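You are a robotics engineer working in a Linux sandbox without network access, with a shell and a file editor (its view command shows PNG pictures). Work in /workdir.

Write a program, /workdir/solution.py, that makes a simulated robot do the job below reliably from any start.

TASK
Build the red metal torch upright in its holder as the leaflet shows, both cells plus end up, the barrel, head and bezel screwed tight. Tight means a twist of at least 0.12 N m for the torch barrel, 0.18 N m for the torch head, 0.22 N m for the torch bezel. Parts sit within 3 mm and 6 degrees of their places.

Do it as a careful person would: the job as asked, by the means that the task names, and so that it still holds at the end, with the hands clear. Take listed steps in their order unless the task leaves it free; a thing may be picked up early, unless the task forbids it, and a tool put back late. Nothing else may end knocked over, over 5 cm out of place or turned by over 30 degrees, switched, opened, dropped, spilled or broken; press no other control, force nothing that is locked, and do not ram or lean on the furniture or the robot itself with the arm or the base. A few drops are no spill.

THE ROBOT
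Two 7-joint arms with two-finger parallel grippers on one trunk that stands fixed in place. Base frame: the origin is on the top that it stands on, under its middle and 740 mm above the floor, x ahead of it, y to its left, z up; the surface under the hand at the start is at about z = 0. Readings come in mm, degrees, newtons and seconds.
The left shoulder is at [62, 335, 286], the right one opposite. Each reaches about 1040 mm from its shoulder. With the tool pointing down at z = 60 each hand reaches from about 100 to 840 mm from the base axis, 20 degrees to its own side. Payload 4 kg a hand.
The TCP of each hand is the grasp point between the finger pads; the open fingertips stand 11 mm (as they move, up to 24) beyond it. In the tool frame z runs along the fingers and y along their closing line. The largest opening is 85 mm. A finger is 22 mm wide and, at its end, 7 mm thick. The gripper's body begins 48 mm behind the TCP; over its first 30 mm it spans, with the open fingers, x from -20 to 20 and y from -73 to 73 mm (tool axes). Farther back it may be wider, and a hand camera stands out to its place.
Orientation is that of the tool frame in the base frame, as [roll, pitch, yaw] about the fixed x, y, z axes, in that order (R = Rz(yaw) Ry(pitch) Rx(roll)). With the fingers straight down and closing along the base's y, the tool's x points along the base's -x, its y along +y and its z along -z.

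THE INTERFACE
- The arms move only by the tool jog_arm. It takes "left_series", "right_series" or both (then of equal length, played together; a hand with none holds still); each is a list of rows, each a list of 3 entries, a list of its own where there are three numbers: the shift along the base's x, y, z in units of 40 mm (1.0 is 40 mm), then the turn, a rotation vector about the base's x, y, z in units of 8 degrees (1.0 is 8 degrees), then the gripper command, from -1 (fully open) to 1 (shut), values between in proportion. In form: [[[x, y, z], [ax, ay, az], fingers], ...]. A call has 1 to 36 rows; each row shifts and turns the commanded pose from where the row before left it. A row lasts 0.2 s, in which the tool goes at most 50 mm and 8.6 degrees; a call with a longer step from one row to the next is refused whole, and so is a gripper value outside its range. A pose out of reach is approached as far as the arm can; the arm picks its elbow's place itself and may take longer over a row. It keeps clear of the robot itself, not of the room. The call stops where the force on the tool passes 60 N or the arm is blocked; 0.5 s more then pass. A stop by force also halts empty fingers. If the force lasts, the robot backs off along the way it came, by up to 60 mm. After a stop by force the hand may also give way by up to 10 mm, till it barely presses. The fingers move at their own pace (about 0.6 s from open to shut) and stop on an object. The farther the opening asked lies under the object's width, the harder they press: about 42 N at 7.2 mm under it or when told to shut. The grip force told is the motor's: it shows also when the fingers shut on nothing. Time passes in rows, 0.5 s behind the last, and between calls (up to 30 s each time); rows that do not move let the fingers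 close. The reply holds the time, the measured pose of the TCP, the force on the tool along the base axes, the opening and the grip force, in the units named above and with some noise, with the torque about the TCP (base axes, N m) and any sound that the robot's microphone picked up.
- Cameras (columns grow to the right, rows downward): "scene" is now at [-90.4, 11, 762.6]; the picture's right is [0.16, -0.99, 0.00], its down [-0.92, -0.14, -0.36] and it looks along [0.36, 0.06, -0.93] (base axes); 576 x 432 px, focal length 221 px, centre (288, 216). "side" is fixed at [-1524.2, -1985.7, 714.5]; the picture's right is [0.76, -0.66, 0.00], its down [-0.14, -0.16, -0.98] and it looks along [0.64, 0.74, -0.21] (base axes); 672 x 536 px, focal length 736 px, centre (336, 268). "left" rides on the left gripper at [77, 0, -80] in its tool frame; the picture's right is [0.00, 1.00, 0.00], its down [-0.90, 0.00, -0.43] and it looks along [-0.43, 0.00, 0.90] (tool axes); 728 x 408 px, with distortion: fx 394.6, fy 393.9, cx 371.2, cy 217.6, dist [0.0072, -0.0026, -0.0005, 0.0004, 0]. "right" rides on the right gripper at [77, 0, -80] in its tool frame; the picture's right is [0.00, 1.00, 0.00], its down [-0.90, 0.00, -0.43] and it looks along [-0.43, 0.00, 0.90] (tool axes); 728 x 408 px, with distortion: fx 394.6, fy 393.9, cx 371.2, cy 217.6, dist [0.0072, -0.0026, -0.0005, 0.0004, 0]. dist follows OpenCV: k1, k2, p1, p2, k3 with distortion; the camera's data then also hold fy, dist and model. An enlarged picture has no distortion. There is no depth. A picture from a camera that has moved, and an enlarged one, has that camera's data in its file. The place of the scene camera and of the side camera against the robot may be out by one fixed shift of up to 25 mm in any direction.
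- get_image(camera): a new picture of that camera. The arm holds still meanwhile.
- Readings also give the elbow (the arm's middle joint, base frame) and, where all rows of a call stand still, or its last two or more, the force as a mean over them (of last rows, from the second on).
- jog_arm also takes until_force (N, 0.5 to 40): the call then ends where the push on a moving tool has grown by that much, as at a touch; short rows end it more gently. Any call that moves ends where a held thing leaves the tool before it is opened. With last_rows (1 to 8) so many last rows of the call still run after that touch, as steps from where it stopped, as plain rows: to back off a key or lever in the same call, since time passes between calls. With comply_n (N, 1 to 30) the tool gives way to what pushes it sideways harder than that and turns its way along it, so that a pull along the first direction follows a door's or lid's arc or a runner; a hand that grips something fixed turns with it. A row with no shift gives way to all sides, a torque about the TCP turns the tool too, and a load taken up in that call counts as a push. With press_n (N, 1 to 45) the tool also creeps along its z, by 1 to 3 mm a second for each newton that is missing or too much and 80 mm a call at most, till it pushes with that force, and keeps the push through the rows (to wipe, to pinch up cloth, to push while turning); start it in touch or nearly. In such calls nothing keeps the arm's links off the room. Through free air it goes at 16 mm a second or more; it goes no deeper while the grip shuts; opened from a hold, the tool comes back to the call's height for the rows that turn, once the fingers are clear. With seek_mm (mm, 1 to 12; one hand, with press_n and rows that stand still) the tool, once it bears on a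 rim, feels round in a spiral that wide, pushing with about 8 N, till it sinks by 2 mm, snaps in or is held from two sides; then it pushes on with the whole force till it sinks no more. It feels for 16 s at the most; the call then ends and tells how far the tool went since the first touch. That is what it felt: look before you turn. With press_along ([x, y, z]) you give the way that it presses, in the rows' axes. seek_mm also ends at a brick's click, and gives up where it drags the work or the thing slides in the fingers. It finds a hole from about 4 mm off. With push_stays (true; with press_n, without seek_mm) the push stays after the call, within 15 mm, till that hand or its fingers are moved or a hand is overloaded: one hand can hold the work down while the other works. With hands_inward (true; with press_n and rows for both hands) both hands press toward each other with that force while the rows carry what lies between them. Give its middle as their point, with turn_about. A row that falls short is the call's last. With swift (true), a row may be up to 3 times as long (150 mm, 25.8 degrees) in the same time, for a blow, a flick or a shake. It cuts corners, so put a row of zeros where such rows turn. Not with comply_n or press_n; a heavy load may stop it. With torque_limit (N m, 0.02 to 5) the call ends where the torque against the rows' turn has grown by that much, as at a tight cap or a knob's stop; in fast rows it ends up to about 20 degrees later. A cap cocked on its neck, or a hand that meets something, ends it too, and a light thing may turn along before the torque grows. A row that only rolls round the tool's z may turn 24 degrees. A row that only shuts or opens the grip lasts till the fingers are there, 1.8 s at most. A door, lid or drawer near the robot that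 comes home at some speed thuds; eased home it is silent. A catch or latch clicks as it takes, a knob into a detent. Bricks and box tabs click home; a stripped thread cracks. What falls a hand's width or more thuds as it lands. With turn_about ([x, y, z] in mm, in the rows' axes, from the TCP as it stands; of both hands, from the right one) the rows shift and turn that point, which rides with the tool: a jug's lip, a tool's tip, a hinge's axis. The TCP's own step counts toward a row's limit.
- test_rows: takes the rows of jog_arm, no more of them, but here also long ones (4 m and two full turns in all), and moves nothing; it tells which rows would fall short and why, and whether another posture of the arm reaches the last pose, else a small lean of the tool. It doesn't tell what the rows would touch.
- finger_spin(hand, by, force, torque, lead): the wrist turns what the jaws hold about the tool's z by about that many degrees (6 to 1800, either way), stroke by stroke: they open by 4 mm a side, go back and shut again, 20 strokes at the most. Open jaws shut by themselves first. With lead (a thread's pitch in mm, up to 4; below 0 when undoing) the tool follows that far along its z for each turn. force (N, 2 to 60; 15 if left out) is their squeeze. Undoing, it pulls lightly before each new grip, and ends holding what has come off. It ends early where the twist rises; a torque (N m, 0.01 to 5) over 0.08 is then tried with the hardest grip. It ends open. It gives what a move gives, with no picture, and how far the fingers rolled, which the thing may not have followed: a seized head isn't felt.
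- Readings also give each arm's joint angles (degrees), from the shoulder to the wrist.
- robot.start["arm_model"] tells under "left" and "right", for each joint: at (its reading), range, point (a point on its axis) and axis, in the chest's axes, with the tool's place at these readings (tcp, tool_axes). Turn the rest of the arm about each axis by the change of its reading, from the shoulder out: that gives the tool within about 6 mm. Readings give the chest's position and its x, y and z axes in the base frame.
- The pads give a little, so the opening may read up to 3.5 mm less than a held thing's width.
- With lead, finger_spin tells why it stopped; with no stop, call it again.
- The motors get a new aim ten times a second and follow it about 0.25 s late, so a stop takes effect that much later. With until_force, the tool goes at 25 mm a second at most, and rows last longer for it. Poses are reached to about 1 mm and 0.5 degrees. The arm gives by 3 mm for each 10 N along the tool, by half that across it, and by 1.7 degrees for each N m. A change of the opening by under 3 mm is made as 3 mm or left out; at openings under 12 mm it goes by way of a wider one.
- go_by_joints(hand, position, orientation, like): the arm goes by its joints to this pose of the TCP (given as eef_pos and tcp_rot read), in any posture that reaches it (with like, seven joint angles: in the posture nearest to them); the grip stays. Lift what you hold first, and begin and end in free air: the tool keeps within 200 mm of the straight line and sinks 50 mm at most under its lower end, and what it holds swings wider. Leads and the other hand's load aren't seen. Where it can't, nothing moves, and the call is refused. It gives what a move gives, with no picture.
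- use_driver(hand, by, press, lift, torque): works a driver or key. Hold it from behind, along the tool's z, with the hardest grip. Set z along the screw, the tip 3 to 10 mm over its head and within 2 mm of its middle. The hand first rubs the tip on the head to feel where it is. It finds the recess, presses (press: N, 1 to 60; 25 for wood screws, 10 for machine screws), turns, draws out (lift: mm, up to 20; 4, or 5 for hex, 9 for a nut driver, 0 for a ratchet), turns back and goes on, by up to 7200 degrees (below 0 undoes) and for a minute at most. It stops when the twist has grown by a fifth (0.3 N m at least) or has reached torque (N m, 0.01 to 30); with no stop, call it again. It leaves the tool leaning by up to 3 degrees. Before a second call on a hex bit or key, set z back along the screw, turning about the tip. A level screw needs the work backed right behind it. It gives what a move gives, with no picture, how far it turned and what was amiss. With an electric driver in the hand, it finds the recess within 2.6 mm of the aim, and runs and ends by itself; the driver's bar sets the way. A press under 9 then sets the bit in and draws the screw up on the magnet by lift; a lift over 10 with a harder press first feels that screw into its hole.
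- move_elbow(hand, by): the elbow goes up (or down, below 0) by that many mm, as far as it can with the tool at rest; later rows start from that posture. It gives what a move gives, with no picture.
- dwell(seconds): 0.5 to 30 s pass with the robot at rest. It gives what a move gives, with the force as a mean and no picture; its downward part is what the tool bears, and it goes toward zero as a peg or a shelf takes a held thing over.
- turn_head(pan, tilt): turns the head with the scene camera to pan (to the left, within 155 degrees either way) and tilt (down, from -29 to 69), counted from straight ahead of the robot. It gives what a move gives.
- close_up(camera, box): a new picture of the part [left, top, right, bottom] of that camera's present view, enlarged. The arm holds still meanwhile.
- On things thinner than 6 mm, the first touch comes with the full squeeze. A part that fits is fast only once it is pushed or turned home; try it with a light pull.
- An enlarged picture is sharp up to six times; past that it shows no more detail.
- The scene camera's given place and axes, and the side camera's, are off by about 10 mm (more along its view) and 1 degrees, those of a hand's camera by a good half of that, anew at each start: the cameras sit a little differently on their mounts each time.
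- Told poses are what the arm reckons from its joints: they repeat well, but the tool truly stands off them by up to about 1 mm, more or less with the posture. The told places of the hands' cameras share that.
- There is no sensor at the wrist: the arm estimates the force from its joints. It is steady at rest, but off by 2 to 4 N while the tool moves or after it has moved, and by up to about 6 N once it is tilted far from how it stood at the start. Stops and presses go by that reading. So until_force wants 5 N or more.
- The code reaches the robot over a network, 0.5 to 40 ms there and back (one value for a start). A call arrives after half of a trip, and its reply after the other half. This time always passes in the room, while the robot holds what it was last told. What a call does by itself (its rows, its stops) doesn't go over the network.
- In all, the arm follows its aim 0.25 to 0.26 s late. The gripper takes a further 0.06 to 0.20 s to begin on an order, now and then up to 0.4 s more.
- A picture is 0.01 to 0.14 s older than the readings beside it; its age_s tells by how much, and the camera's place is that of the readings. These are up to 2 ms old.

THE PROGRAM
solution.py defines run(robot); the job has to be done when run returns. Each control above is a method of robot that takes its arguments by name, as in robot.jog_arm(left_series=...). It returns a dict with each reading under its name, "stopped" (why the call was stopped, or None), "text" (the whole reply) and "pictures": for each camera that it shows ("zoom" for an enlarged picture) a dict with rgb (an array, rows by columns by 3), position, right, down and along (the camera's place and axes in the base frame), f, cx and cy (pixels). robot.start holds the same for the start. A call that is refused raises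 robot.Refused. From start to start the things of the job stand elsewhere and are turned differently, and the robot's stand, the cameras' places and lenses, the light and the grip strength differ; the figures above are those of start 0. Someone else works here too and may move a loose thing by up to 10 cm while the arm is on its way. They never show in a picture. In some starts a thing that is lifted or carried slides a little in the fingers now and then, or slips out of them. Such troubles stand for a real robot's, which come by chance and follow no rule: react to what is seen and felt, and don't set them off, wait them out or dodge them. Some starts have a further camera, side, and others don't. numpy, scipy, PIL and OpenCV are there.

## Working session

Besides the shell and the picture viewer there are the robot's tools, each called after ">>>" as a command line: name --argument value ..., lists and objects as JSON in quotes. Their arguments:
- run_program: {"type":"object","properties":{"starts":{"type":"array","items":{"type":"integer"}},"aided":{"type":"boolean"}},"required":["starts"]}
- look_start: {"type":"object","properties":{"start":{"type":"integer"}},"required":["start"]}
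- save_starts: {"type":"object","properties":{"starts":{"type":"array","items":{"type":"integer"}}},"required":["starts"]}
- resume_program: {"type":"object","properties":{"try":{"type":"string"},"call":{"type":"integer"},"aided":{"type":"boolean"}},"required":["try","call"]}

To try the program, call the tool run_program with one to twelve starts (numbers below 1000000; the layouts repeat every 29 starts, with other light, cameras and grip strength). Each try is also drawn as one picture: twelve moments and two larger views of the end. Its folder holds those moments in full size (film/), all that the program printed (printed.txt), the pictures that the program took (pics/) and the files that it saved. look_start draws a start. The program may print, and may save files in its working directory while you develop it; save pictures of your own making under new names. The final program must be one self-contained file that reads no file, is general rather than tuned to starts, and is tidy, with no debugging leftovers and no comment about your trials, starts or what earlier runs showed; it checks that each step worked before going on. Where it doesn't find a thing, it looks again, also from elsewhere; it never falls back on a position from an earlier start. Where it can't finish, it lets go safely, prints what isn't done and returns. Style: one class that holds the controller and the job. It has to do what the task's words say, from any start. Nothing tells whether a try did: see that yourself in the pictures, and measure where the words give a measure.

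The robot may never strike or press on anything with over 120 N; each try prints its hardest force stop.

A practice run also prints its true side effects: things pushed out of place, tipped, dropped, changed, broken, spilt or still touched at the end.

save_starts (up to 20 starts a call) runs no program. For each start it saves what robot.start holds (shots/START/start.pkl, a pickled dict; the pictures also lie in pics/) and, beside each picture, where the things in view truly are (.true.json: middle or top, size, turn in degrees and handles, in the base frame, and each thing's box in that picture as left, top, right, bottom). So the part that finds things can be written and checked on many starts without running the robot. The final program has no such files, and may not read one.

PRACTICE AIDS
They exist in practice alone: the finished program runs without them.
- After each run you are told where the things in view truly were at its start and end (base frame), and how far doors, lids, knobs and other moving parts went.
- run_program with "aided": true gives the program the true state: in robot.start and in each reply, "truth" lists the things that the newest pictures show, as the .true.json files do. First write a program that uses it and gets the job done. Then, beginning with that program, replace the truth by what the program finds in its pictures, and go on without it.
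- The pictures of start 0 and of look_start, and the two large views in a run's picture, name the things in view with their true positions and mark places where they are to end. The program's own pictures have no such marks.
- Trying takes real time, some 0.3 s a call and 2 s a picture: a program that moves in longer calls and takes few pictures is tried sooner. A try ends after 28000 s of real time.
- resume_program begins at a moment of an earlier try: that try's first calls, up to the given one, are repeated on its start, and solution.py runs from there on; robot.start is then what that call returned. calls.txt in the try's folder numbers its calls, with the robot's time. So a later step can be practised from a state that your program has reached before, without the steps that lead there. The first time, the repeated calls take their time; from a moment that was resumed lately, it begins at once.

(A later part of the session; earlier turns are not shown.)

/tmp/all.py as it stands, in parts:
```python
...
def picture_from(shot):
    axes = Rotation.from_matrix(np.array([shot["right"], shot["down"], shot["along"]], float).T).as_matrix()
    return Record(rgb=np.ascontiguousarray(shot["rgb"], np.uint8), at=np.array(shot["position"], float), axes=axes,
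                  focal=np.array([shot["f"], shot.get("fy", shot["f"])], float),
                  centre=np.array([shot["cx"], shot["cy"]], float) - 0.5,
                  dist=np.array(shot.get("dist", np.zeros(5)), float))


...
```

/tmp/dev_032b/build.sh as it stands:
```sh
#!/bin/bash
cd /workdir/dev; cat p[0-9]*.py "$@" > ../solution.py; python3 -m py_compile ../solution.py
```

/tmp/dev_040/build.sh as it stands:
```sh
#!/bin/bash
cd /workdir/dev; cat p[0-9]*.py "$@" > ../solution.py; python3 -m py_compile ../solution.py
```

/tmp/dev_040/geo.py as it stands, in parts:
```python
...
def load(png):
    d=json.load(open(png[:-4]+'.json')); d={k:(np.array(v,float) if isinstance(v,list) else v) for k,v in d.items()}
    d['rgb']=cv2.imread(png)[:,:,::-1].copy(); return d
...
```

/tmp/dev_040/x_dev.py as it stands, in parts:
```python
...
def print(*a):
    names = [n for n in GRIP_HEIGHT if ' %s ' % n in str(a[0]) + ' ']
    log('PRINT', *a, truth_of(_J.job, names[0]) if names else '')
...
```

View /workdir/runs/043_start193/film.png

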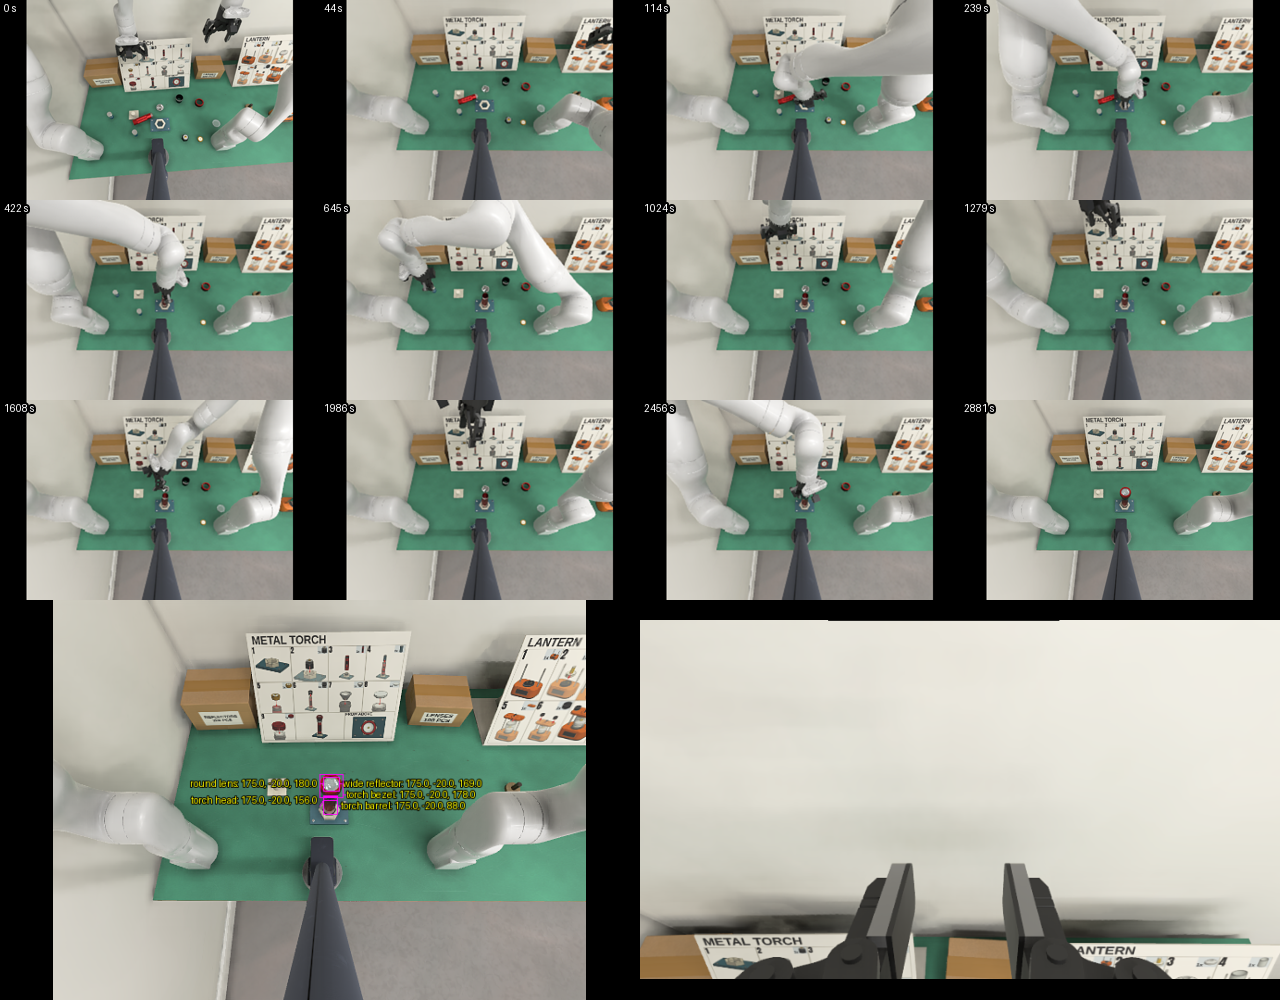

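```bash
cd /workdir; cat dev/x_dev.py dev/x_run.py | head -120; ls runs/043_start193/pics | grep png | awk -F_ '$1>430 && $1<1000' | sort -n | tr '\n' ' '; cat dev/mont.py
```

```text
# ---- dev hooks
import pickle as _pk, time as _tm, traceback as _tb, zlib as _zl, base64 as _b64
np.set_printoptions(precision=2, suppress=True, linewidth=170)
_LOG = open('log.txt', 'w'); _J = Record(job=None, calls=0, kept=0)
def log(*a):
    _LOG.write('[%d %.0f] ' % (_J.calls, _J.job.state['clock'] if _J.job else 0) + ' '.join(('%.2f' % x if isinstance(x, float) else str(x)) for x in a) + '\n'); _LOG.flush()
_print = print
def print(*a):
    names = [n for n in GRIP_HEIGHT if ' %s ' % n in str(a[0]) + ' ']
    log('PRINT', *a, truth_of(_J.job, names[0]) if names else '')
def dump(name, obj):
    _pk.dump(obj, open(name + '.pkl', 'wb'))
def keep(picture, things, tag=()):
    _J.kept += 1
    dump('k%03d' % _J.kept, (picture, things, _J.calls, tag))
_call = TorchJob.call
def _counted(self, control, **a):
    _J.job = self; _J.calls += 1
    r = _call(self, control, **a); _J.reply = r
    if 'truth' in r: _J.truth = r['truth']
    odd = [l for l in r['text'].split('\n') if ('sound' in l or 'heard' in l or ('stopped' in l and 'as much as was asked' not in l))]
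    if odd: log('!!', control, odd)
    return r
TorchJob.call = _counted
def checkpoint(j, label, **extra):
    d = {k: v for k, v in vars(j).items() if k not in ('robot', 'views', 'last')}
    if j.bulk is None: return
    d['bulk'] = j.bulk <= -CELL; d['state'] = {k: v for k, v in j.state.items() if k != 'pictures'}
    d['lens'] = {h: changed(l, rgb=0 * l.rgb) for h, l in j.lens.items()}
    open('cp_%s.txt' % label, 'w').write('CHECKPOINT = %r\n' % _b64.b64encode(_zl.compress(_pk.dumps((d, extra, _J.calls)))))
    log('checkpoint', label)
def restore(robot):
    d, extra, _J.calls = _pk.loads(_zl.decompress(_b64.b64decode(CHECKPOINT)))
    j = TorchJob.__new__(TorchJob); vars(j).update(d); j.robot = robot; j.views = []; _J.job = j; j.berth = 10; vars(j).setdefault('phantoms', [])
    j.bulk = np.float32(ndimage.distance_transform_edt(~j.bulk, (CELL, CELL, 2 * CELL))) - CELL
    return j, Record(**extra)
SHORT={'barrel peg':'peg','led holder':'led','round cell':'cell','round lens':'lens','tail cap':'cap','torch barrel':'barrel','torch bezel':'bezel','torch head':'head','wide reflector':'reflector','holder':'holder'}
def from_truth(t):
    n=SHORT[t['name']]; c=np.array(t['centre'],float); R=turns(UP,t.get('yaw',0)+(30 if n=='cap' else 0))
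    if t.get('tilt',0)>45:
        R=R@turns([0,1,0],t['tilt']); return Record(name=n,at=c-HEIGHT[n]/2*R[:,2],R=R)
    return Record(name=n,at=c*[1,1,0]+UP*t['foot_top_z'][0],R=R)
def rd(j, h):
    s = j.state
    return 'p %s F %s T %s w %.1f g %.1f' % (np.array(s[h + '_eef_pos']), np.array(s[h + '_wrist_force']), np.array(s[h + '_ft_torque']), s[h + '_grip_width'], s[h + '_grasp_force'])
def note(r):
    return r['stopped'], [l for l in r['text'].split('\n') if not l.startswith(('left_', 'right_', 'chest', 'head', 'clock'))]
def truth_of(j, name):
    if 'truth' not in j.robot.start: return ''
    j.call('get_image', camera='scene')
    return [(t['centre'][:2], t['foot_top_z'][0], t['yaw'], t['tilt']) for t in _J.truth if SHORT.get(t['name']) == name]
def stack_truth(j):
    if 'truth' not in j.robot.start or j.stack[-1].turned < 940: return ''
    j.call('get_image', camera='scene')
    return [(SHORT[t['name']], t['foot_top_z'][0], t['yaw'], t['tilt']) for t in _J.truth if SHORT.get(t['name']) in ('cap', 'barrel', 'head', 'bezel') and t['foot_top_z'][0] > 5]

def thread_truth(j, part):
    if 'truth' not in j.robot.start or 0 < part.turned < 1030: return ''
    j.call('get_image', camera='scene')
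    T = {SHORT[t['name']]: t['yaw'] for t in _J.truth if SHORT.get(t['name']) in ('cap', 'barrel', 'head', 'bezel') and t['foot_top_z'][0] > 5}
    first = vars(_J).setdefault('first', {}); out = []
    for a, b in (('barrel', 'cap'), ('head', 'barrel'), ('bezel', 'head')):
        if a in T and b in T:
            if a == part.name and not part.turned: first[a] = T[a] - T[b]
            if a in first: out.append('%+d' % ((first[a] - T[a] + T[b] + 180) % 360 - 180))
    return '/'.join(out)
def run(robot):
    try:
        if 'CHECKPOINT' in globals():
            j = restore(robot)[0]
        else:
            j = TorchJob(robot)
        j.work(); j.withdraw()
        _print("Not done: " + ", ".join(j.to_do()) if j.to_do() else "The torch is built."); log('END', j.to_do())
    except Exception:
        log(_tb.format_exc())
433_zoom.png 443_zoom.png 445_zoom.png 447_zoom.png 450_zoom.png 452_zoom.png 454_zoom.png 458_zoom.png 466_right.png 468_right.png 474_left.png 476_left.png 478_zoom.png 481_zoom.png 484_zoom.png 491_right.png 494_right.png 497_right.png 501_right.png 504_right.png 506_zoom.png 508_zoom.png 511_zoom.png 522_left.png 524_left.png 526_left.png 529_left.png 531_zoom.png 534_zoom.png 537_zoom.png 545_right.png 547_zoom.png 549_zoom.png 552_zoom.png 563_zoom.png 566_zoom.png 569_zoom.png 576_right.png 578_zoom.png 580_zoom.png 582_zoom.png 588_right.png 590_right.png 593_zoom.png 596_zoom.png 598_zoom.png 603_right.png 608_right.png 612_right.png 615_right.png 618_right.png 621_right.png 629_left.png 633_left.png 637_left.png 639_zoom.png 642_zoom.png 645_zoom.png 652_right.png 654_right.png 657_zoom.png 660_zoom.png 665_zoom.png 669_right.png 675_right.png 677_zoom.png 679_zoom.png 684_zoom.png 687_zoom.png 689_zoom.png 694_zoom.png 700_right.png 702_zoom.png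 704_zoom.png 707_zoom.png 710_right.png 712_zoom.png 714_zoom.png 716_zoom.png 719_zoom.png 722_zoom.png 724_zoom.png 727_right.png 733_right.png 738_right.png 742_right.png 745_zoom.png 748_zoom.png 757_zoom.png 760_zoom.png 763_zoom.png 766_right.png 773_left.png 776_zoom.png 779_zoom.png 781_zoom.png 785_left.png 787_left.png 789_zoom.png 792_zoom.png 796_zoom.png 805_right.png 807_right.png 813_left.png 815_left.png 822_right.png 824_zoom.png 827_zoom.png 831_zoom.png 834_right.png 838_right.png 840_right.png 842_right.png 849_left.png 851_left.png 853_left.png 855_zoom.png 857_zoom.png 861_zoom.png 869_right.png 872_right.png 874_zoom.png 876_zoom.png 878_zoom.png 885_zoom.png 894_zoom.png 896_zoom.png 898_zoom.png 901_zoom.png 902_right.png 906_zoom.png 912_zoom.png 914_zoom.png 926_zoom.png 929_zoom.png 933_zoom.png 943_zoom.png 944_left.png 948_zoom.png 954_zoom.png 956_zoom.png 970_zoom.png 971_left.png 975_zoom.png 981_zoom.png 983_zoom.png 985_zoom.png 986_zoom.png 990_zoom.png 999_zoom.png import sys
from PIL import Image, ImageDraw
out=sys.argv[1]; cols=int(sys.argv[2]); sc=float(sys.argv[3]); fs=sys.argv[4:]
ims=[Image.open(f).convert('RGB') for f in fs]
ims=[i.resize((int(i.width*sc),int(i.height*sc)),Image.LANCZOS) for i in ims]
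w=max(i.width for i in ims);h=max(i.height for i in ims)
M=Image.new('RGB',(w*cols,h*((len(ims)+cols-1)//cols)))
d=ImageDraw.Draw(M)
for j,i in enumerate(ims):
    M.paste(i,((j%cols)*w,(j//cols)*h)); d.text(((j%cols)*w+3,(j//cols)*h+3),fs[j].split('/')[-1],fill=(255,255,0))
M.save(out)
```

```bash
cd /workdir; P=runs/043_start193/pics; python3 dev/mont.py /tmp/a.png 5 0.42 $(for n in 433_zoom 443_zoom 445_zoom 447_zoom 450_zoom 452_zoom 454_zoom 458_zoom 466_right 468_right 474_left 476_left 478_zoom 481_zoom 484_zoom 869_right 872_right 874_zoom 876_zoom 878_zoom 885_zoom 894_zoom 896_zoom 898_zoom 901_zoom 902_right 906_zoom 912_zoom 914_zoom 926_zoom; do echo $P/$n.png; done)
python3 - <<'E'
exec(open('/workdir/dev/lib.py').read())
for f in sorted(glob.glob('/workdir/runs/043_start193/pics/*zoom*.json'),key=lambda f:int(f.split('/')[-1].split('_')[0])):
    n=int(f.split('/')[-1].split('_')[0])
    if 430<n<930:
        d=json.load(open(f)); d['rgb']=cv2.imread(f[:-4]+'png'); p=picture_from(d)
        u=(np.array(p.rgb.shape[1::-1])/2-p.centre)/p.focal; ray=p.axes@np.r_[u,1]; g=p.at+ray*(15-p.at[2])/ray[2]
        print(n,np.round(g[:2]).astype(int),end='; ')
E
```

```text
433 [166  93]; 443 [170   0]; 445 [163  23]; 447 [ 150 -155]; 450 [211 -18]; 452 [190 -20]; 454 [213 124]; 458 [130 -61]; 478 [164  -6]; 481 [ 170 -177]; 484 [202  -5]; 506 [271 124]; 508 [250  77]; 511 [254 116]; 531 [183 -16]; 534 [32 36]; 537 [208  15]; 547 [280 112]; 549 [238 152]; 552 [261 119]; 563 [475 298]; 566 [475 281]; 569 [486 286]; 578 [262 146]; 580 [278 144]; 582 [268 139]; 593 [ 478 -395]; 596 [ 507 -392]; 598 [ 495 -402]; 639 [147 -23]; 642 [314  36]; 645 [151 -66]; 657 [ 419 -184]; 660 [ 427 -188]; 665 [ 425 -183]; 677 [204   7]; 679 [196   1]; 684 [196  -1]; 687 [51 29]; 689 [51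 33]; 694 [53 35]; 702 [ 492 -382]; 704 [ 503 -374]; 707 [ 480 -382]; 712 [424 -89]; 714 [420 -98]; 716 [418 -96]; 719 [274 123]; 722 [255 134]; 724 [283 123]; 745 [ 580 -492]; 748 [ 579 -496]; 757 [ 550 -501]; 760 [ 536 -500]; 763 [ 538 -498]; 776 [239 157]; 779 [201 151]; 781 [237 152]; 789 [199 -51]; 792 [193 -49]; 796 [196 -41]; 824 [267 111]; 827 [286 156]; 831 [282 115]; 855 [170 -17]; 857 [312  27]; 861 [118 -54]; 874 [57 34]; 876 [55 28]; 878 [65 29]; 885 [64 23]; 894 [ 84 114]; 896 [ 78 119]; 898 [ 75 116]; 901 [ 92 120]; 906 [ 93 119]; 912 [ 98 108]; 914 [ 83 147]; 926 [ 253 -114]; 929 [ 253 -124]; 
```

View /tmp/a.png

```text
The path /tmp/a.png does not exist. Please provide a valid path.
```

```bash
cd /workdir; ls -la /tmp/a.png; P=runs/043_start193/pics; python3 dev/mont.py /tmp/b.png 5 0.42 $(for n in 433_zoom 443_zoom 445_zoom 447_zoom 450_zoom 452_zoom 454_zoom 458_zoom 466_right 468_right 474_left 476_left 675_right 687_zoom 689_zoom 694_zoom 869_right 872_right 874_zoom 876_zoom 878_zoom 885_zoom 894_zoom 896_zoom 898_zoom 901_zoom 902_right 906_zoom 912_zoom 914_zoom; do echo $P/$n.png; done); ls -la /tmp/b.png
```

```text
-rw-r--r-- 1 agent agent 1971789 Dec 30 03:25 /tmp/b.pngls: cannot access '/tmp/a.png': No such file or directory
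```

View /tmp/b.png

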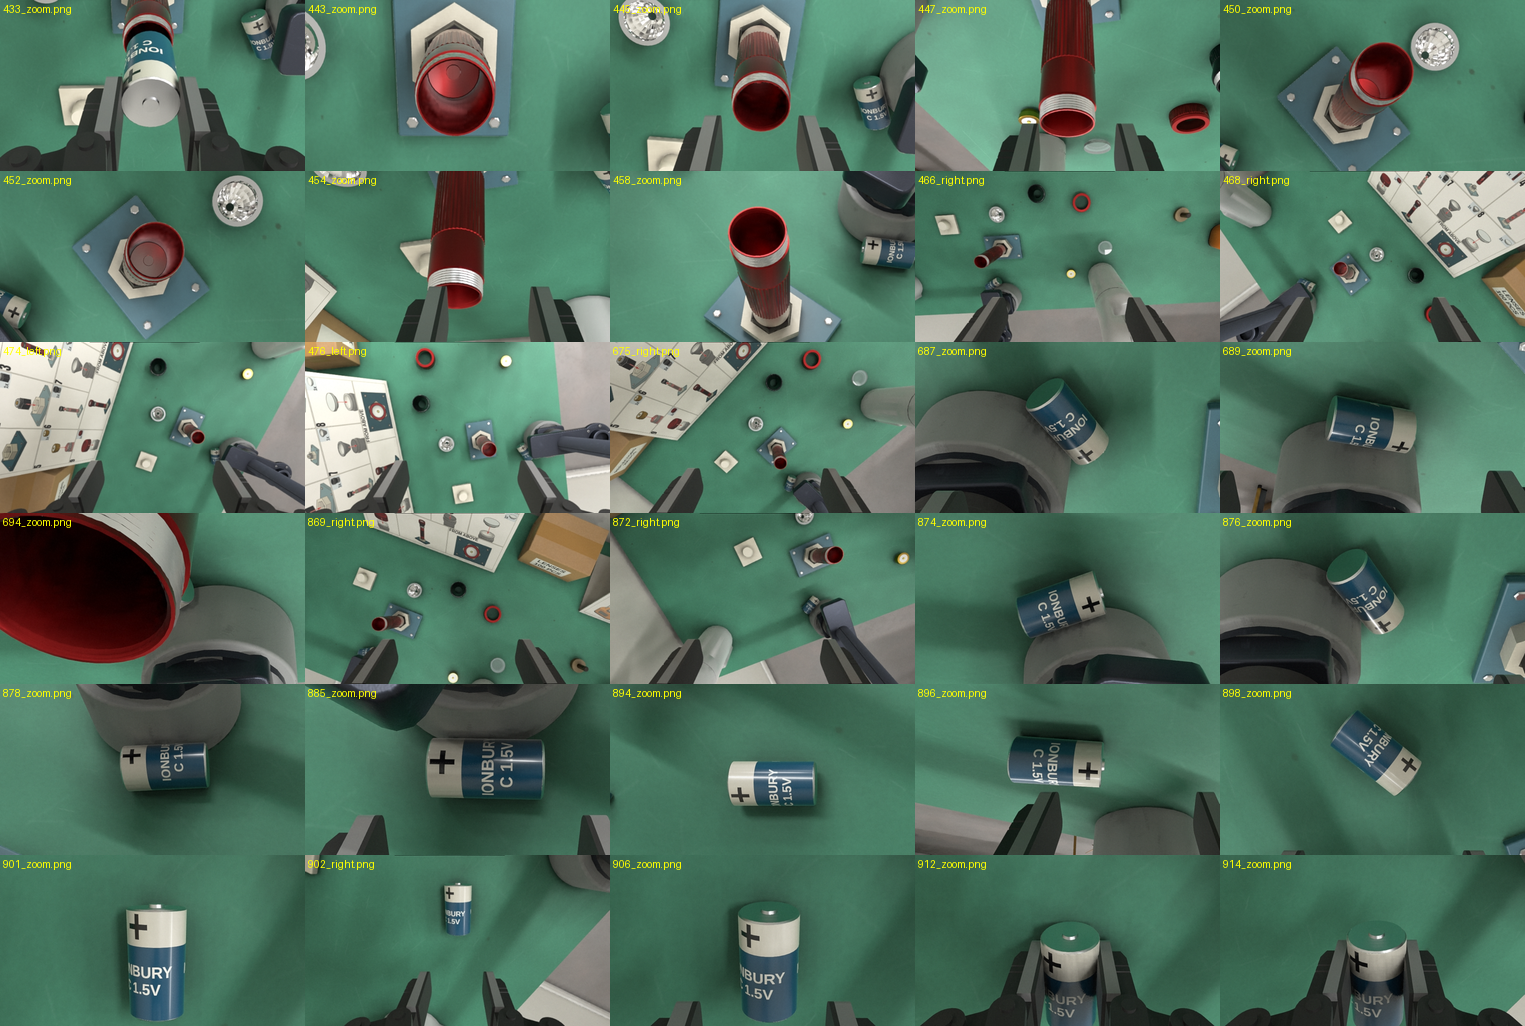

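```bash
cd /workdir; cp -r dev /tmp/dev_043; dev/build.sh x_dev.py x_run.py
```

```text
(no output)
```

>>> run_program --starts '[198,200]' --aided true

```text
start 198: the program ran to its end; ended at 1825 s after 1095 calls; force stops 0; side effects: none; picture: runs/044_start198/film.png
truly, at the start (base frame, mm): tail cap middle [205.0, 407.0, 16.0], turned 84.0 degrees; round cell middle [121.0, 270.0, 25.0], turned 129.0 degrees; round cell middle [282.0, 295.0, 25.0], turned -31.0 degrees; led holder middle [75.0, -97.0, 7.0], turned -74.0 degrees; wide reflector middle [21.0, -165.0, 12.0], turned 55.0 degrees; round lens middle [131.0, -194.0, 5.0], turned 27.0 degrees; torch barrel middle [270.0, 364.0, 16.0], turned -172.0 degrees; torch head middle [147.0, -64.0, 21.0], turned -16.0 degrees; torch bezel middle [305.0, -2.0, 10.0], turned 173.0 degrees; leaflet middle [472.0, 54.0, 133.0], turned -91.0 degrees; barrel peg middle [245.0, 230.0, 14.0], turned -90.0 degrees; reflector carton middle [535.0, 415.0, 60.0], turned -88.0 degrees; lens carton middle [540.0, -270.0, 45.0], turned -93.0 degrees
truly, at the end (base frame, mm): tail cap middle [175.0, 80.0, 24.0], turned 88.0 degrees; round cell middle [175.0, 80.0, 64.0], turned 143.0 degrees; round cell middle [176.0, 80.0, 114.0], turned 21.0 degrees; led holder middle [174.0, 80.0, 147.0], turned -63.0 degrees; wide reflector middle [175.0, 80.0, 169.0], turned -2.0 degrees; round lens middle [175.0, 80.0, 180.0], turned 56.0 degrees; torch barrel middle [175.0, 80.0, 88.0], turned -63.0 degrees; torch head middle [175.0, 80.0, 156.0], turned 109.0 degrees; torch bezel middle [175.0, 80.0, 178.0], turned 164.0 degrees
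The torch is built.

start 200: the program ran to its end; ended at 1405 s after 986 calls; force stops 0; side effects: none; picture: runs/044_start200/film.png
truly, at the start (base frame, mm): tail cap middle [30.0, 661.0, 16.0], turned 114.0 degrees; round cell middle [65.0, 589.0, 25.0], turned -96.0 degrees; round cell middle [179.0, 597.0, 25.0], turned 70.0 degrees; led holder middle [61.0, 453.0, 7.0], turned 70.0 degrees; wide reflector middle [153.0, 54.0, 12.0], turned 103.0 degrees; round lens middle [289.0, 344.0, 5.0], turned -93.0 degrees; torch barrel middle [295.0, 428.0, 16.0], turned 156.0 degrees; torch head middle [325.0, 516.0, 21.0], turned -98.0 degrees; torch bezel middle [312.0, 175.0, 10.0], turned 35.0 degrees; lens carton middle [540.0, 30.0, 45.0], turned -93.0 degrees; burnt module middle [245.0, -160.0, 20.0], turned -70.0 degrees; leaflet middle [494.0, 380.0, 133.0], turned -90.0 degrees; thumb nut middle [175.0, -273.0, 123.0], turned -90.0 degrees; barrel peg middle [245.0, 530.0, 14.0], turned -90.0 degrees; leaflet middle [494.0, -320.0, 133.0], turned -90.0 degrees
truly, at the end (base frame, mm): tail cap middle [175.0, 380.0, 24.0], turned -31.0 degrees; round cell middle [176.0, 380.0, 64.0], turned -132.0 degrees; led holder middle [176.0, 380.0, 147.0], turned 43.0 degrees; wide reflector middle [175.0, 380.0, 169.0], turned 76.0 degrees; round lens middle [175.0, 380.0, 180.0], turned -109.0 degrees; torch barrel middle [175.0, 380.0, 88.0], turned 0.0 degrees; torch head middle [175.0, 380.0, 156.0], turned -130.0 degrees; torch bezel middle [175.0, 380.0, 178.0], turned 37.0 degrees
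The torch is built.
```

```bash
cd /workdir; cp /tmp/final_043.py solution.py; md5sum solution.py runs/043_start198/solution.py; grep "PRINT\|!!" runs/044_start198/log.txt | grep -v "torque" | cut -c1-200 | head -30; echo; grep "PRINT" runs/044_start200/log.txt | cut -c1-200 | head; echo; ls runs/043_start198/pics | grep png | sort -n | tr '\n' ' '
```

```text
b6dbcdbd59ccbeec6344caee3a66caf0  solution.py
b6dbcdbd59ccbeec6344caee3a66caf0  runs/043_start198/solution.py
[88 243] !! go_by_joints ['stopped (right hand): the held thing left the tool; the commanded pose is now the measured one']
[88 243] PRINT the right arm was stopped: stopped (right hand): the held thing left the tool; the commanded pose is now the measured one 
[88 243] PRINT the right arm was stopped: stopped (right hand): the held thing left the tool; the commanded pose is now the measured one 
[376 699] PRINT the barrel is down and tight after 1422 degrees of strokes [([175.0, 80.0], 30.0, -63.0, 0)]
[499 858] !! go_by_joints ['heard: thud', 'stopped (left hand): the held thing left the tool; the commanded pose is now the measured one']
[499 858] PRINT the left arm was stopped: stopped (left hand): the held thing left the tool; the commanded pose is now the measured one 
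[499 858] PRINT the left arm was stopped: stopped (left hand): the held thing left the tool; the commanded pose is now the measured one 
[528 930] PRINT the head is not where it was []
[547 982] PRINT the head is not where it was []
[809 1406] PRINT the head is down and tight after 1390 degrees of strokes [([175.0, 80.0], 135.0, 114.0, 0)]
[823 1426] PRINT the reflector has moved [([31.0, -255.0], 0.0, 55.0, 0)]
[1092 1816] PRINT the bezel is down and tight after 1359 degrees of strokes [([175.0, 80.0], 168.0, 164.0, 0)]

[328 598] PRINT the barrel is down and tight after 1359 degrees of strokes [([175.0, 380.0], 30.0, -1.0, 0)]
[346 623] PRINT go_by_joints was refused: it found no way there; nothing moved 
[347 623] PRINT go_by_joints was refused: it found no way there; nothing moved 
[384 671] PRINT go_by_joints was refused: it found no way there; nothing moved 
[385 671] PRINT go_by_joints was refused: it found no way there; nothing moved 
[386 671] PRINT go_by_joints was refused: it found no way there; nothing moved 
[386 671] PRINT the left arm is not let through 
[605 961] PRINT the head is down and tight after 1379 degrees of strokes [([175.0, 380.0], 135.0, -128.0, 0)]
[744 1143] PRINT the arm has no room left to turn the bezel [([175.0, 380.0], 171.0, 178.0, 0)]
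[767 1168] PRINT the arm has no room left to turn the bezel [([175.0, 380.0], 171.0, 58.0, 0)]

000_left.png 000_right.png 000_scene.png 000_side.png 002_scene.png 011_left.png 013_left.png 017_left.png 022_left.png 031_right.png 034_right.png 036_right.png 040_right.png 045_right.png 049_zoom.png 052_zoom.png 056_zoom.png 060_zoom.png 064_zoom.png 074_zoom.png 077_zoom.png 079_zoom.png 082_zoom.png 085_zoom.png 096_zoom.png 097_right.png 100_zoom.png 101_right.png 104_zoom.png 105_right.png 110_zoom.png 116_zoom.png 118_zoom.png 122_zoom.png 123_zoom.png 127_zoom.png 137_zoom.png 146_zoom.png 148_zoom.png 152_zoom.png 162_zoom.png 163_right.png 167_zoom.png 174_zoom.png 176_zoom.png 199_zoom.png 200_right.png 204_zoom.png 211_zoom.png 213_zoom.png 215_zoom.png 216_zoom.png 220_zoom.png 228_zoom.png 231_zoom.png 232_right.png 237_zoom.png 377_zoom.png 380_zoom.png 381_right.png 385_zoom.png 391_zoom.png 393_zoom.png 396_zoom.png 397_zoom.png 401_zoom.png 410_zoom.png 414_zoom.png 415_right.png 420_zoom.png 426_zoom.png 428_zoom.png 430_zoom.png 431_zoom.png 435_zoom.png 444_zoom.png 453_zoom.png 454_left.png 458_zoom.png 464_zoom.png 466_zoom.png 468_zoom.png 469_zoom.png 473_zoom.png 485_zoom.png 488_zoom.png 489_left.png 493_zoom.png 499_zoom.png 501_zoom.png 503_zoom.png 504_zoom.png 508_zoom.png 517_zoom.png 521_zoom.png 522_left.png 526_zoom.png 649_zoom.png 653_zoom.png 654_left.png 658_zoom.png 665_zoom.png 667_zoom.png 670_zoom.png 671_zoom.png 675_zoom.png 683_zoom.png 686_zoom.png 687_left.png 691_zoom.png 697_zoom.png 699_zoom.png 701_zoom.png 702_zoom.png 706_zoom.png 715_zoom.png 718_zoom.png 719_left.png 723_zoom.png 729_zoom.png 731_zoom.png 733_zoom.png 734_zoom.png 738_zoom.png 747_zoom.png 750_zoom.png 751_left.png 755_zoom.png 902_zoom.png 
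```

```bash
cd /workdir; python3 - <<'E'
L=[l.split() for l in open('runs/043_start198/calls.txt')]
t=0;out=[]
for n,s,_,c in (l[:4] for l in L):
    s=float(s); out.append('%s:%s%.1f'%(n,{'jog_arm':'j','go_by_joints':'G','close_up':'Z','get_image':'I'}.get(c,'?'),s-t)); t=s
print(' '.join(out[60:]))
E
```

```text
61:Z0.0 62:G9.2 63:Z0.0 64:G2.4 65:G1.8 66:Z0.0 67:G28.4 68:G2.4 69:G2.3 70:j1.1 71:G2.1 72:G1.9 73:G1.3 74:G1.9 75:Z0.0 76:I0.7 77:j5.2 78:G3.1 79:Z0.0 80:I0.6 81:j1.1 82:G1.0 83:Z0.0 84:I0.7 85:j2.0 86:j0.7 87:j0.7 88:Z0.0 89:j2.5 90:j0.7 91:j0.7 92:j0.7 93:j0.9 94:Z0.0 95:j1.1 96:Z0.1 97:G1.9 98:G3.6 99:Z0.0 100:Z0.1 101:j1.8 102:j0.7 103:j0.7 104:Z0.0 105:j0.8 106:j0.7 107:j0.7 108:j5.0 109:j1.5 110:j1.4 111:j1.1 112:G1.2 113:Z0.0 114:G3.8 115:G3.1 116:G3.2 117:G2.8 118:G2.1 119:G2.1 120:G1.8 121:Z0.0 122:G6.4 123:Z0.0 124:G5.0 125:G4.0 126:Z0.0 127:G23.9 128:G2.5 129:G2.6 130:j0.9 131:G2.5 132:G2.4 133:G1.8 134:G1.9 135:Z0.0 136:I0.2 137:j1.1 138:j0.7 139:j0.7 140:Z0.0 141:j4.7 142:j0.7 143:j0.7 144:j0.8 145:j1.1 146:Z0.0 147:j1.6 148:Z0.0 149:G7.6 150:G4.6 151:G4.6 152:G4.0 153:G2.2 154:G3.1 155:G5.7 156:j0.9 157:j0.7 158:j0.7 159:j7.7 160:j1.8 161:j1.5 162:j1.4 163:j1.3 164:j1.6 165:G2.0 166:G2.6 167:G2.6 168:Z0.0 169:I0.1 170:j4.4 171:j0.7 172:j0.7 173:Z0.0 174:j4.6 175:j0.8 176:j0.8 177:j0.7 178:j1.4 179:Z0.0 180:j1.6 181:Z0.0 182:G1.5 183:Z0.0 184:Z0.1 185:j1.8 186:j0.7 187:j0.7 188:Z0.0 189:j0.8 190:j0.7 191:j0.8 192:j3.1 193:j1.8 194:j1.0 195:G1.0 196:Z0.0 197:j1.5 198:G0.8 199:Z0.0 200:I0.2 201:j1.8 202:j0.7 203:j0.7 204:Z0.0 205:j2.8 206:j0.7 207:j0.7 208:j0.7 209:j2.2 210:j0.7 211:j0.7 212:j0.8 213:j0.9 214:j4.8 215:j1.3 216:j2.2 217:j0.7 218:j0.7 219:j0.7 220:j0.9 221:j4.7 222:j0.9 223:j3.6 224:j0.9 225:j0.7 226:j0.7 227:j0.9 228:j3.5 229:j0.9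 230:j3.6 231:j0.7 232:j0.7 233:j0.7 234:j0.9 235:j3.5 236:j0.9 237:j3.6 238:j0.7 239:j0.7 240:j0.7 241:j1.4 242:j5.5 243:j0.9 244:j3.6 245:j0.7 246:j0.7 247:j0.8 248:j0.9 249:j3.6 250:j0.9 251:j3.3 252:j0.7 253:j0.7 254:j0.7 255:j1.5 256:j3.9 257:j0.9 258:j3.5 259:j0.7 260:j0.9 261:j0.9 262:j0.9 263:j3.5 264:j0.9 265:j3.4 266:j0.7 267:j0.7 268:j0.7 269:j1.1 270:j3.3 271:j0.9 272:j1.6 273:j0.7 274:j0.8 275:j0.7 276:j1.6 277:j1.5 278:j0.9 279:j1.6 280:j0.7 281:j0.7 282:j0.7 283:j1.6 284:j1.9 285:j1.1 286:j1.6 287:j0.7 288:j0.7 289:j0.7 290:j1.6 291:j0.9 292:j0.9 293:j0.8 294:j0.7 295:j0.7 296:j1.4 297:j1.3 298:j1.0 299:j1.6 300:j0.7 301:j0.7 302:j0.7 303:j1.1 304:j1.9 305:j1.2 306:j1.9 307:j0.8 308:j0.7 309:j0.7 310:j1.1 311:j2.4 312:j0.9 313:j1.9 314:j0.7 315:j0.7 316:j0.7 317:j1.6 318:j1.9 319:j1.0 320:j1.9 321:j0.7 322:j0.7 323:j0.7 324:j1.1 325:j2.3 326:j0.9 327:j2.0 328:j0.7 329:j0.7 330:j0.7 331:j1.4 332:j1.9 333:j0.9 334:j0.8 335:j1.1 336:G2.3 337:G4.1 338:Z0.0 339:j1.2 340:G3.0 341:Z0.0 342:I0.1 343:j1.3 344:j0.8 345:j0.7 346:Z0.0 347:j4.6 348:j0.7 349:j0.7 350:j0.7 351:j1.6 352:Z0.0 353:j1.8 354:Z0.0 355:G3.1 356:Z0.1 357:Z0.0 358:j1.4 359:j0.8 360:j0.7 361:Z0.0 362:j0.8 363:j0.7 364:j0.7 365:j7.7 366:j2.5 367:j1.2 368:j1.5 369:G1.0 370:Z0.0 371:j2.1 372:G5.5 373:G5.5 374:Z0.0 375:I0.1 376:j2.2 377:j0.8 378:j0.7 379:Z0.0 380:j4.5 381:j0.8 382:j0.7 383:j0.7 384:j0.9 385:Z0.0 386:j1.6 387:Z0.0 388:G2.1 389:Z0.0 390:Z0.1 391:j1.9 392:j0.7 393:j0.7 394:Z0.0 395:j0.7 396:j0.7 397:j0.8 398:j7.7 399:j2.3 400:j1.4 401:j1.5 402:G1.2 403:Z0.0 404:G3.7 405:G3.0 406:G2.9 407:j1.7 408:G3.0 409:G3.1 410:G2.9 411:Z0.0 412:I0.1 413:j1.5 414:j0.7 415:j0.7 416:Z0.0 417:j4.6 418:j0.7 419:j0.7 420:j0.7 421:j1.1 422:Z0.0 423:j1.6 424:Z0.0 425:G2.1 426:Z0.0 427:Z0.0 428:j1.5 429:j0.7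 430:j0.7 431:Z0.0 432:j0.7 433:j0.8 434:j0.7 435:j3.2 436:j1.2 437:j1.9 438:j1.9 439:j0.9 440:j0.9 441:G1.0 442:Z0.0 443:j1.8 444:G3.4 445:Z0.0 446:I0.2 447:j1.9 448:j0.7 449:j0.7 450:Z0.0 451:j4.9 452:j0.7 453:j0.7 454:j0.7 455:j1.4 456:Z0.0 457:j2.0 458:Z0.0 459:G2.0 460:Z0.0 461:Z0.1 462:j1.4 463:j0.7 464:j0.7 465:Z0.0 466:j0.8 467:j0.7 468:j0.7 469:j4.9 470:j1.2 471:j1.3 472:j1.1 473:G1.2 474:Z0.0 475:j1.7 476:G0.7 477:Z0.0 478:I0.2 479:j4.6 480:j0.7 481:j0.7 482:Z0.0 483:j2.6 484:j0.7 485:j0.7 486:j0.7 487:j2.2 488:j0.7 489:j0.7 490:j0.7 491:j1.6 492:j3.6 493:j1.1 494:j3.3 495:j0.8 496:j0.6 497:j0.8 498:j1.4 499:j4.6 500:j1.9 501:j3.5 502:j0.8 503:j0.7 504:j0.7 505:j1.4 506:j4.3 507:j0.9 508:j3.6 509:j0.7 510:j0.7 511:j0.7 512:j1.4 513:j3.5 514:j0.9 515:j3.6 516:j0.7 517:j0.7 518:j0.7 519:j1.4 520:j3.5 521:j1.1 522:j3.6 523:j0.7 524:j0.7 525:j0.7 526:j1.6 527:j3.5 528:j0.9 529:j3.6 530:j0.7 531:j0.7 532:j0.7 533:j1.6 534:j3.5 535:j1.1 536:j3.6 537:j0.7 538:j0.7 539:j0.7 540:j1.6 541:j3.5 542:j0.9 543:j3.4 544:j0.7 545:j0.7 546:j0.7 547:j1.6 548:j4.1 549:j1.9 550:j1.5 551:j0.7 552:j0.7 553:j0.7 554:j1.7 555:j1.7 556:j1.2 557:j1.5 558:j0.7 559:j0.7 560:j0.8 561:j1.5 562:j1.1 563:j1.0 564:j1.1 565:j0.8 566:j0.6 567:j0.8 568:j1.4 569:j2.3 570:j0.9 571:j2.0 572:j0.7 573:j0.7 574:j0.7 575:j1.6 576:j2.3 577:j0.9 578:j2.0 579:j0.7 580:j0.7 581:j0.7 582:j1.4 583:j1.9 584:j0.9 585:j2.1 586:j0.7 587:j0.7 588:j0.7 589:j1.6 590:j2.7 591:j0.9 592:j2.0 593:j0.7 594:j0.7 595:j0.7 596:j1.6 597:j2.7 598:j0.9 599:j0.7 600:j1.2 601:G3.6 602:Z0.0 603:j1.2 604:G1.6 605:G1.6 606:Z0.0 607:I0.1 608:j1.2 609:j0.7 610:j0.7 611:Z0.1 612:j4.5 613:j0.7 614:j0.7 615:j0.7 616:j1.8 617:Z0.0 618:j1.7 619:Z0.1 620:G1.6 621:G1.7 622:Z0.0 623:Z0.0 624:j1.4 625:j0.7 626:j0.8 627:Z0.0 628:j0.7 629:j0.7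 630:j0.8 631:j5.6 632:j1.9 633:j1.1 634:G1.1 635:Z0.0 636:j1.3 637:G2.4 638:Z0.0 639:I0.1 640:j1.2 641:j0.7 642:j0.7 643:Z0.0 644:j4.6 645:j0.7 646:j0.7 647:j0.7 648:j1.5 649:Z0.0 650:j1.8 651:Z0.0 652:G2.9 653:Z0.0 654:Z0.1 655:j1.4 656:j0.7 657:j0.7 658:Z0.0 659:j0.8 660:j0.7 661:j0.7 662:j2.7 663:j1.4 664:j0.9 665:G1.0 666:Z0.0 667:j1.9 668:G1.9 669:Z0.0 670:I0.2 671:j1.4 672:j0.7 673:j0.7 674:Z0.0 675:j4.7 676:j0.8 677:j0.7 678:j0.7 679:j1.7 680:Z0.0 681:j1.8 682:Z0.0 683:G2.2 684:Z0.0 685:Z0.1 686:j1.4 687:j0.7 688:j0.7 689:Z0.0 690:j0.8 691:j0.7 692:j0.7 693:j4.7 694:j0.9 695:j1.8 696:j1.1 697:G1.1 698:Z0.0 699:j2.1 700:G2.7 701:Z0.0 702:I0.1 703:j1.6 704:j0.7 705:j0.7 706:Z0.0 707:j2.8 708:j0.7 709:j0.7 710:j0.7 711:j2.3 712:j0.7 713:j0.7 714:j1.4 715:j4.2 716:j1.7 717:j3.6 718:j0.7 719:j0.7 720:j0.7 721:j1.4 722:j3.9 723:j0.9 724:j3.6 725:j0.7 726:j0.7 727:j0.7 728:j1.4 729:j4.2 730:j1.7 731:j3.6 732:j0.7 733:j0.7 734:j1.6 735:j4.2 736:j1.9 737:j3.5 738:j0.8 739:j0.7 740:j0.7 741:j1.4 742:j3.5 743:j0.9 744:j3.5 745:j0.7 746:j0.7 747:j0.7 748:j1.4 749:j3.5 750:j0.9 751:j3.6 752:j0.7 753:j0.7 754:j0.7 755:j1.4 756:j3.5 757:j1.1 758:j3.6 759:j0.7 760:j0.7 761:j0.7 762:j1.6 763:j3.5 764:j1.1 765:j3.4 766:j0.7 767:j0.7 768:j0.7 769:j1.8 770:j3.3 771:j1.3 772:j1.6 773:j0.7 774:j0.7 775:j0.7 776:j1.6 777:j1.8 778:j0.9 779:j1.5 780:j0.7 781:j0.8 782:j0.6 783:j1.7 784:j2.3 785:j0.9 786:j1.5 787:j0.7 788:j1.4 789:j2.4 790:j0.9 791:j1.5 792:j0.7 793:j0.7 794:j0.7 795:j1.6 796:j0.9 797:j1.1 798:j0.8 799:j0.7 800:j0.7 801:j1.6 802:j1.9 803:j1.0 804:j1.6 805:j0.7 806:j0.7 807:j0.7 808:j1.6 809:j1.1 810:j0.9 811:j1.6 812:j0.7 813:j0.7 814:j0.7 815:j1.6 816:j2.5 817:j0.9 818:j1.6 819:j0.7 820:j0.7 821:j0.7 822:j1.5 823:j2.6 824:j1.0 825:j1.9 826:j0.7 827:j0.7 828:j0.7 829:j1.7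 830:j3.0 831:j0.9 832:j1.9 833:j0.7 834:j0.7 835:j0.8 836:j1.5 837:j2.4 838:j0.9 839:j1.9 840:j0.7 841:j0.7 842:j0.7 843:j1.7 844:j3.1 845:j0.9 846:j0.7 847:j1.1 848:G3.7 849:Z0.0 850:G2.6 851:G2.6 852:G2.5
```

```bash
cd /workdir; cat > solution.py <<'E'
def run(robot):
    s = robot.start
    print(s.get("stopped"), [l for l in s.get("text", "").split("\n") if "force" in l or "eef" in l or "rot" in l or "width" in l])
E
```

```text
(no output)
```

>>> resume_program --try "043_start198" --call 335 --aided false

```text
start 198: the program ran to its end; ended at 635 s after 0 calls; force stops 0; side effects: none; picture: runs/045_start198/film.png
truly, at the start (base frame, mm): tail cap middle [205.0, 407.0, 16.0], turned 84.0 degrees; round cell middle [121.0, 270.0, 25.0], turned 129.0 degrees; round cell middle [282.0, 295.0, 25.0], turned -31.0 degrees; led holder middle [75.0, -97.0, 7.0], turned -74.0 degrees; wide reflector middle [21.0, -165.0, 12.0], turned 55.0 degrees; round lens middle [131.0, -194.0, 5.0], turned 27.0 degrees; torch barrel middle [270.0, 364.0, 16.0], turned -172.0 degrees; torch head middle [147.0, -64.0, 21.0], turned -16.0 degrees; torch bezel middle [305.0, -2.0, 10.0], turned 173.0 degrees; leaflet middle [472.0, 54.0, 133.0], turned -91.0 degrees; barrel peg middle [245.0, 230.0, 14.0], turned -90.0 degrees; reflector carton middle [535.0, 415.0, 60.0], turned -88.0 degrees; lens carton middle [540.0, -270.0, 45.0], turned -93.0 degrees
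truly, at the end (base frame, mm): tail cap middle [175.0, 80.0, 24.0], turned 147.0 degrees; round cell middle [121.0, 270.0, 25.0], turned 129.0 degrees; round cell middle [282.0, 295.0, 25.0], turned -31.0 degrees; led holder middle [75.0, -97.0, 7.0], turned -74.0 degrees; wide reflector middle [21.0, -165.0, 12.0], turned 55.0 degrees; round lens middle [131.0, -194.0, 5.0], turned 27.0 degrees; torch barrel middle [175.0, 80.0, 88.0], turned -63.0 degrees; torch head middle [147.0, -64.0, 21.0], turned -16.0 degrees; torch bezel middle [305.0, -2.0, 10.0], turned 173.0 degrees; barrel peg middle [245.0, 230.0, 14.0], turned -90.0 degrees; leaflet middle [472.0, 54.0, 133.0], turned -91.0 degrees
None ['left_eef_pos: [400.0, 329.1, 839.3]', 'left_tcp_rot: [179.9, -60.9, 0.0]', 'left_wrist_force: [5.0, -2.0, 0.2]', 'left_grip_width: 85.2', 'left_grasp_force: 0.0', 'right_eef_pos: [175.0, 77.4, 174.2]', 'right_tcp_rot: [-179.8, 0.3, -110.4]', 'right_wrist_force: [0.1, 0.4, -0.9]', 'right_grip_width: 42.0', 'right_grasp_force: 0.1']
```

>>> resume_program --try "043_start198" --call 847 --aided false

```text
start 198: the program ran to its end; ended at 1304 s after 0 calls; force stops 0; side effects: mt reflector on the floor; picture: runs/046_start198/film.png
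truly, at the start (base frame, mm): tail cap middle [205.0, 407.0, 16.0], turned 84.0 degrees; round cell middle [121.0, 270.0, 25.0], turned 129.0 degrees; round cell middle [282.0, 295.0, 25.0], turned -31.0 degrees; led holder middle [75.0, -97.0, 7.0], turned -74.0 degrees; wide reflector middle [21.0, -165.0, 12.0], turned 55.0 degrees; round lens middle [131.0, -194.0, 5.0], turned 27.0 degrees; torch barrel middle [270.0, 364.0, 16.0], turned -172.0 degrees; torch head middle [147.0, -64.0, 21.0], turned -16.0 degrees; torch bezel middle [305.0, -2.0, 10.0], turned 173.0 degrees; leaflet middle [472.0, 54.0, 133.0], turned -91.0 degrees; barrel peg middle [245.0, 230.0, 14.0], turned -90.0 degrees; reflector carton middle [535.0, 415.0, 60.0], turned -88.0 degrees; lens carton middle [540.0, -270.0, 45.0], turned -93.0 degrees
truly, at the end (base frame, mm): 
None ['left_eef_pos: [174.5, 80.7, 223.1]', 'left_tcp_rot: [-179.9, -0.1, 56.2]', 'left_wrist_force: [-1.3, 0.2, 1.0]', 'left_grip_width: 60.8', 'left_grasp_force: 0.0', 'right_eef_pos: [399.8, -328.5, 839.9]', 'right_tcp_rot: [179.9, -61.1, 0.3]', 'right_wrist_force: [2.1, -0.6, -0.7]', 'right_grip_width: 32.8', 'right_grasp_force: 0.1']
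```

```bash
cd /workdir; cp /tmp/final_043.py solution.py; md5sum solution.py; ls runs/046_start198 runs/046_start198/film; wc -l runs/046_start198/calls.txt; diff <(head -847 runs/043_start198/calls.txt) runs/046_start198/calls.txt | head -12; grep -l "floor" -r runs/*/printed.txt 2>/dev/null | head
```

```text
b6dbcdbd59ccbeec6344caee3a66caf0  solution.py
runs/046_start198:
calls.txt
film
film.png
printed.txt
solution.py

runs/046_start198/film:
00_634s.png
01_674s.png
02_749s.png
03_789s.png
04_832s.png
05_878s.png
06_976s.png
07_1028s.png
08_1083s.png
09_1140s.png
10_1267s.png
11_1304s.png
847 runs/046_start198/calls.txt
367,370c367,370
< 367 678.2 s jog_arm
< 368 679.7 s jog_arm
< 369 680.7 s go_by_joints
< 370 680.7 s close_up
---
> 367 678.3 s jog_arm
> 368 679.8 s jog_arm
> 369 680.8 s go_by_joints
> 370 680.8 s close_up
375,376c375,376
< 375 693.9 s get_image
```

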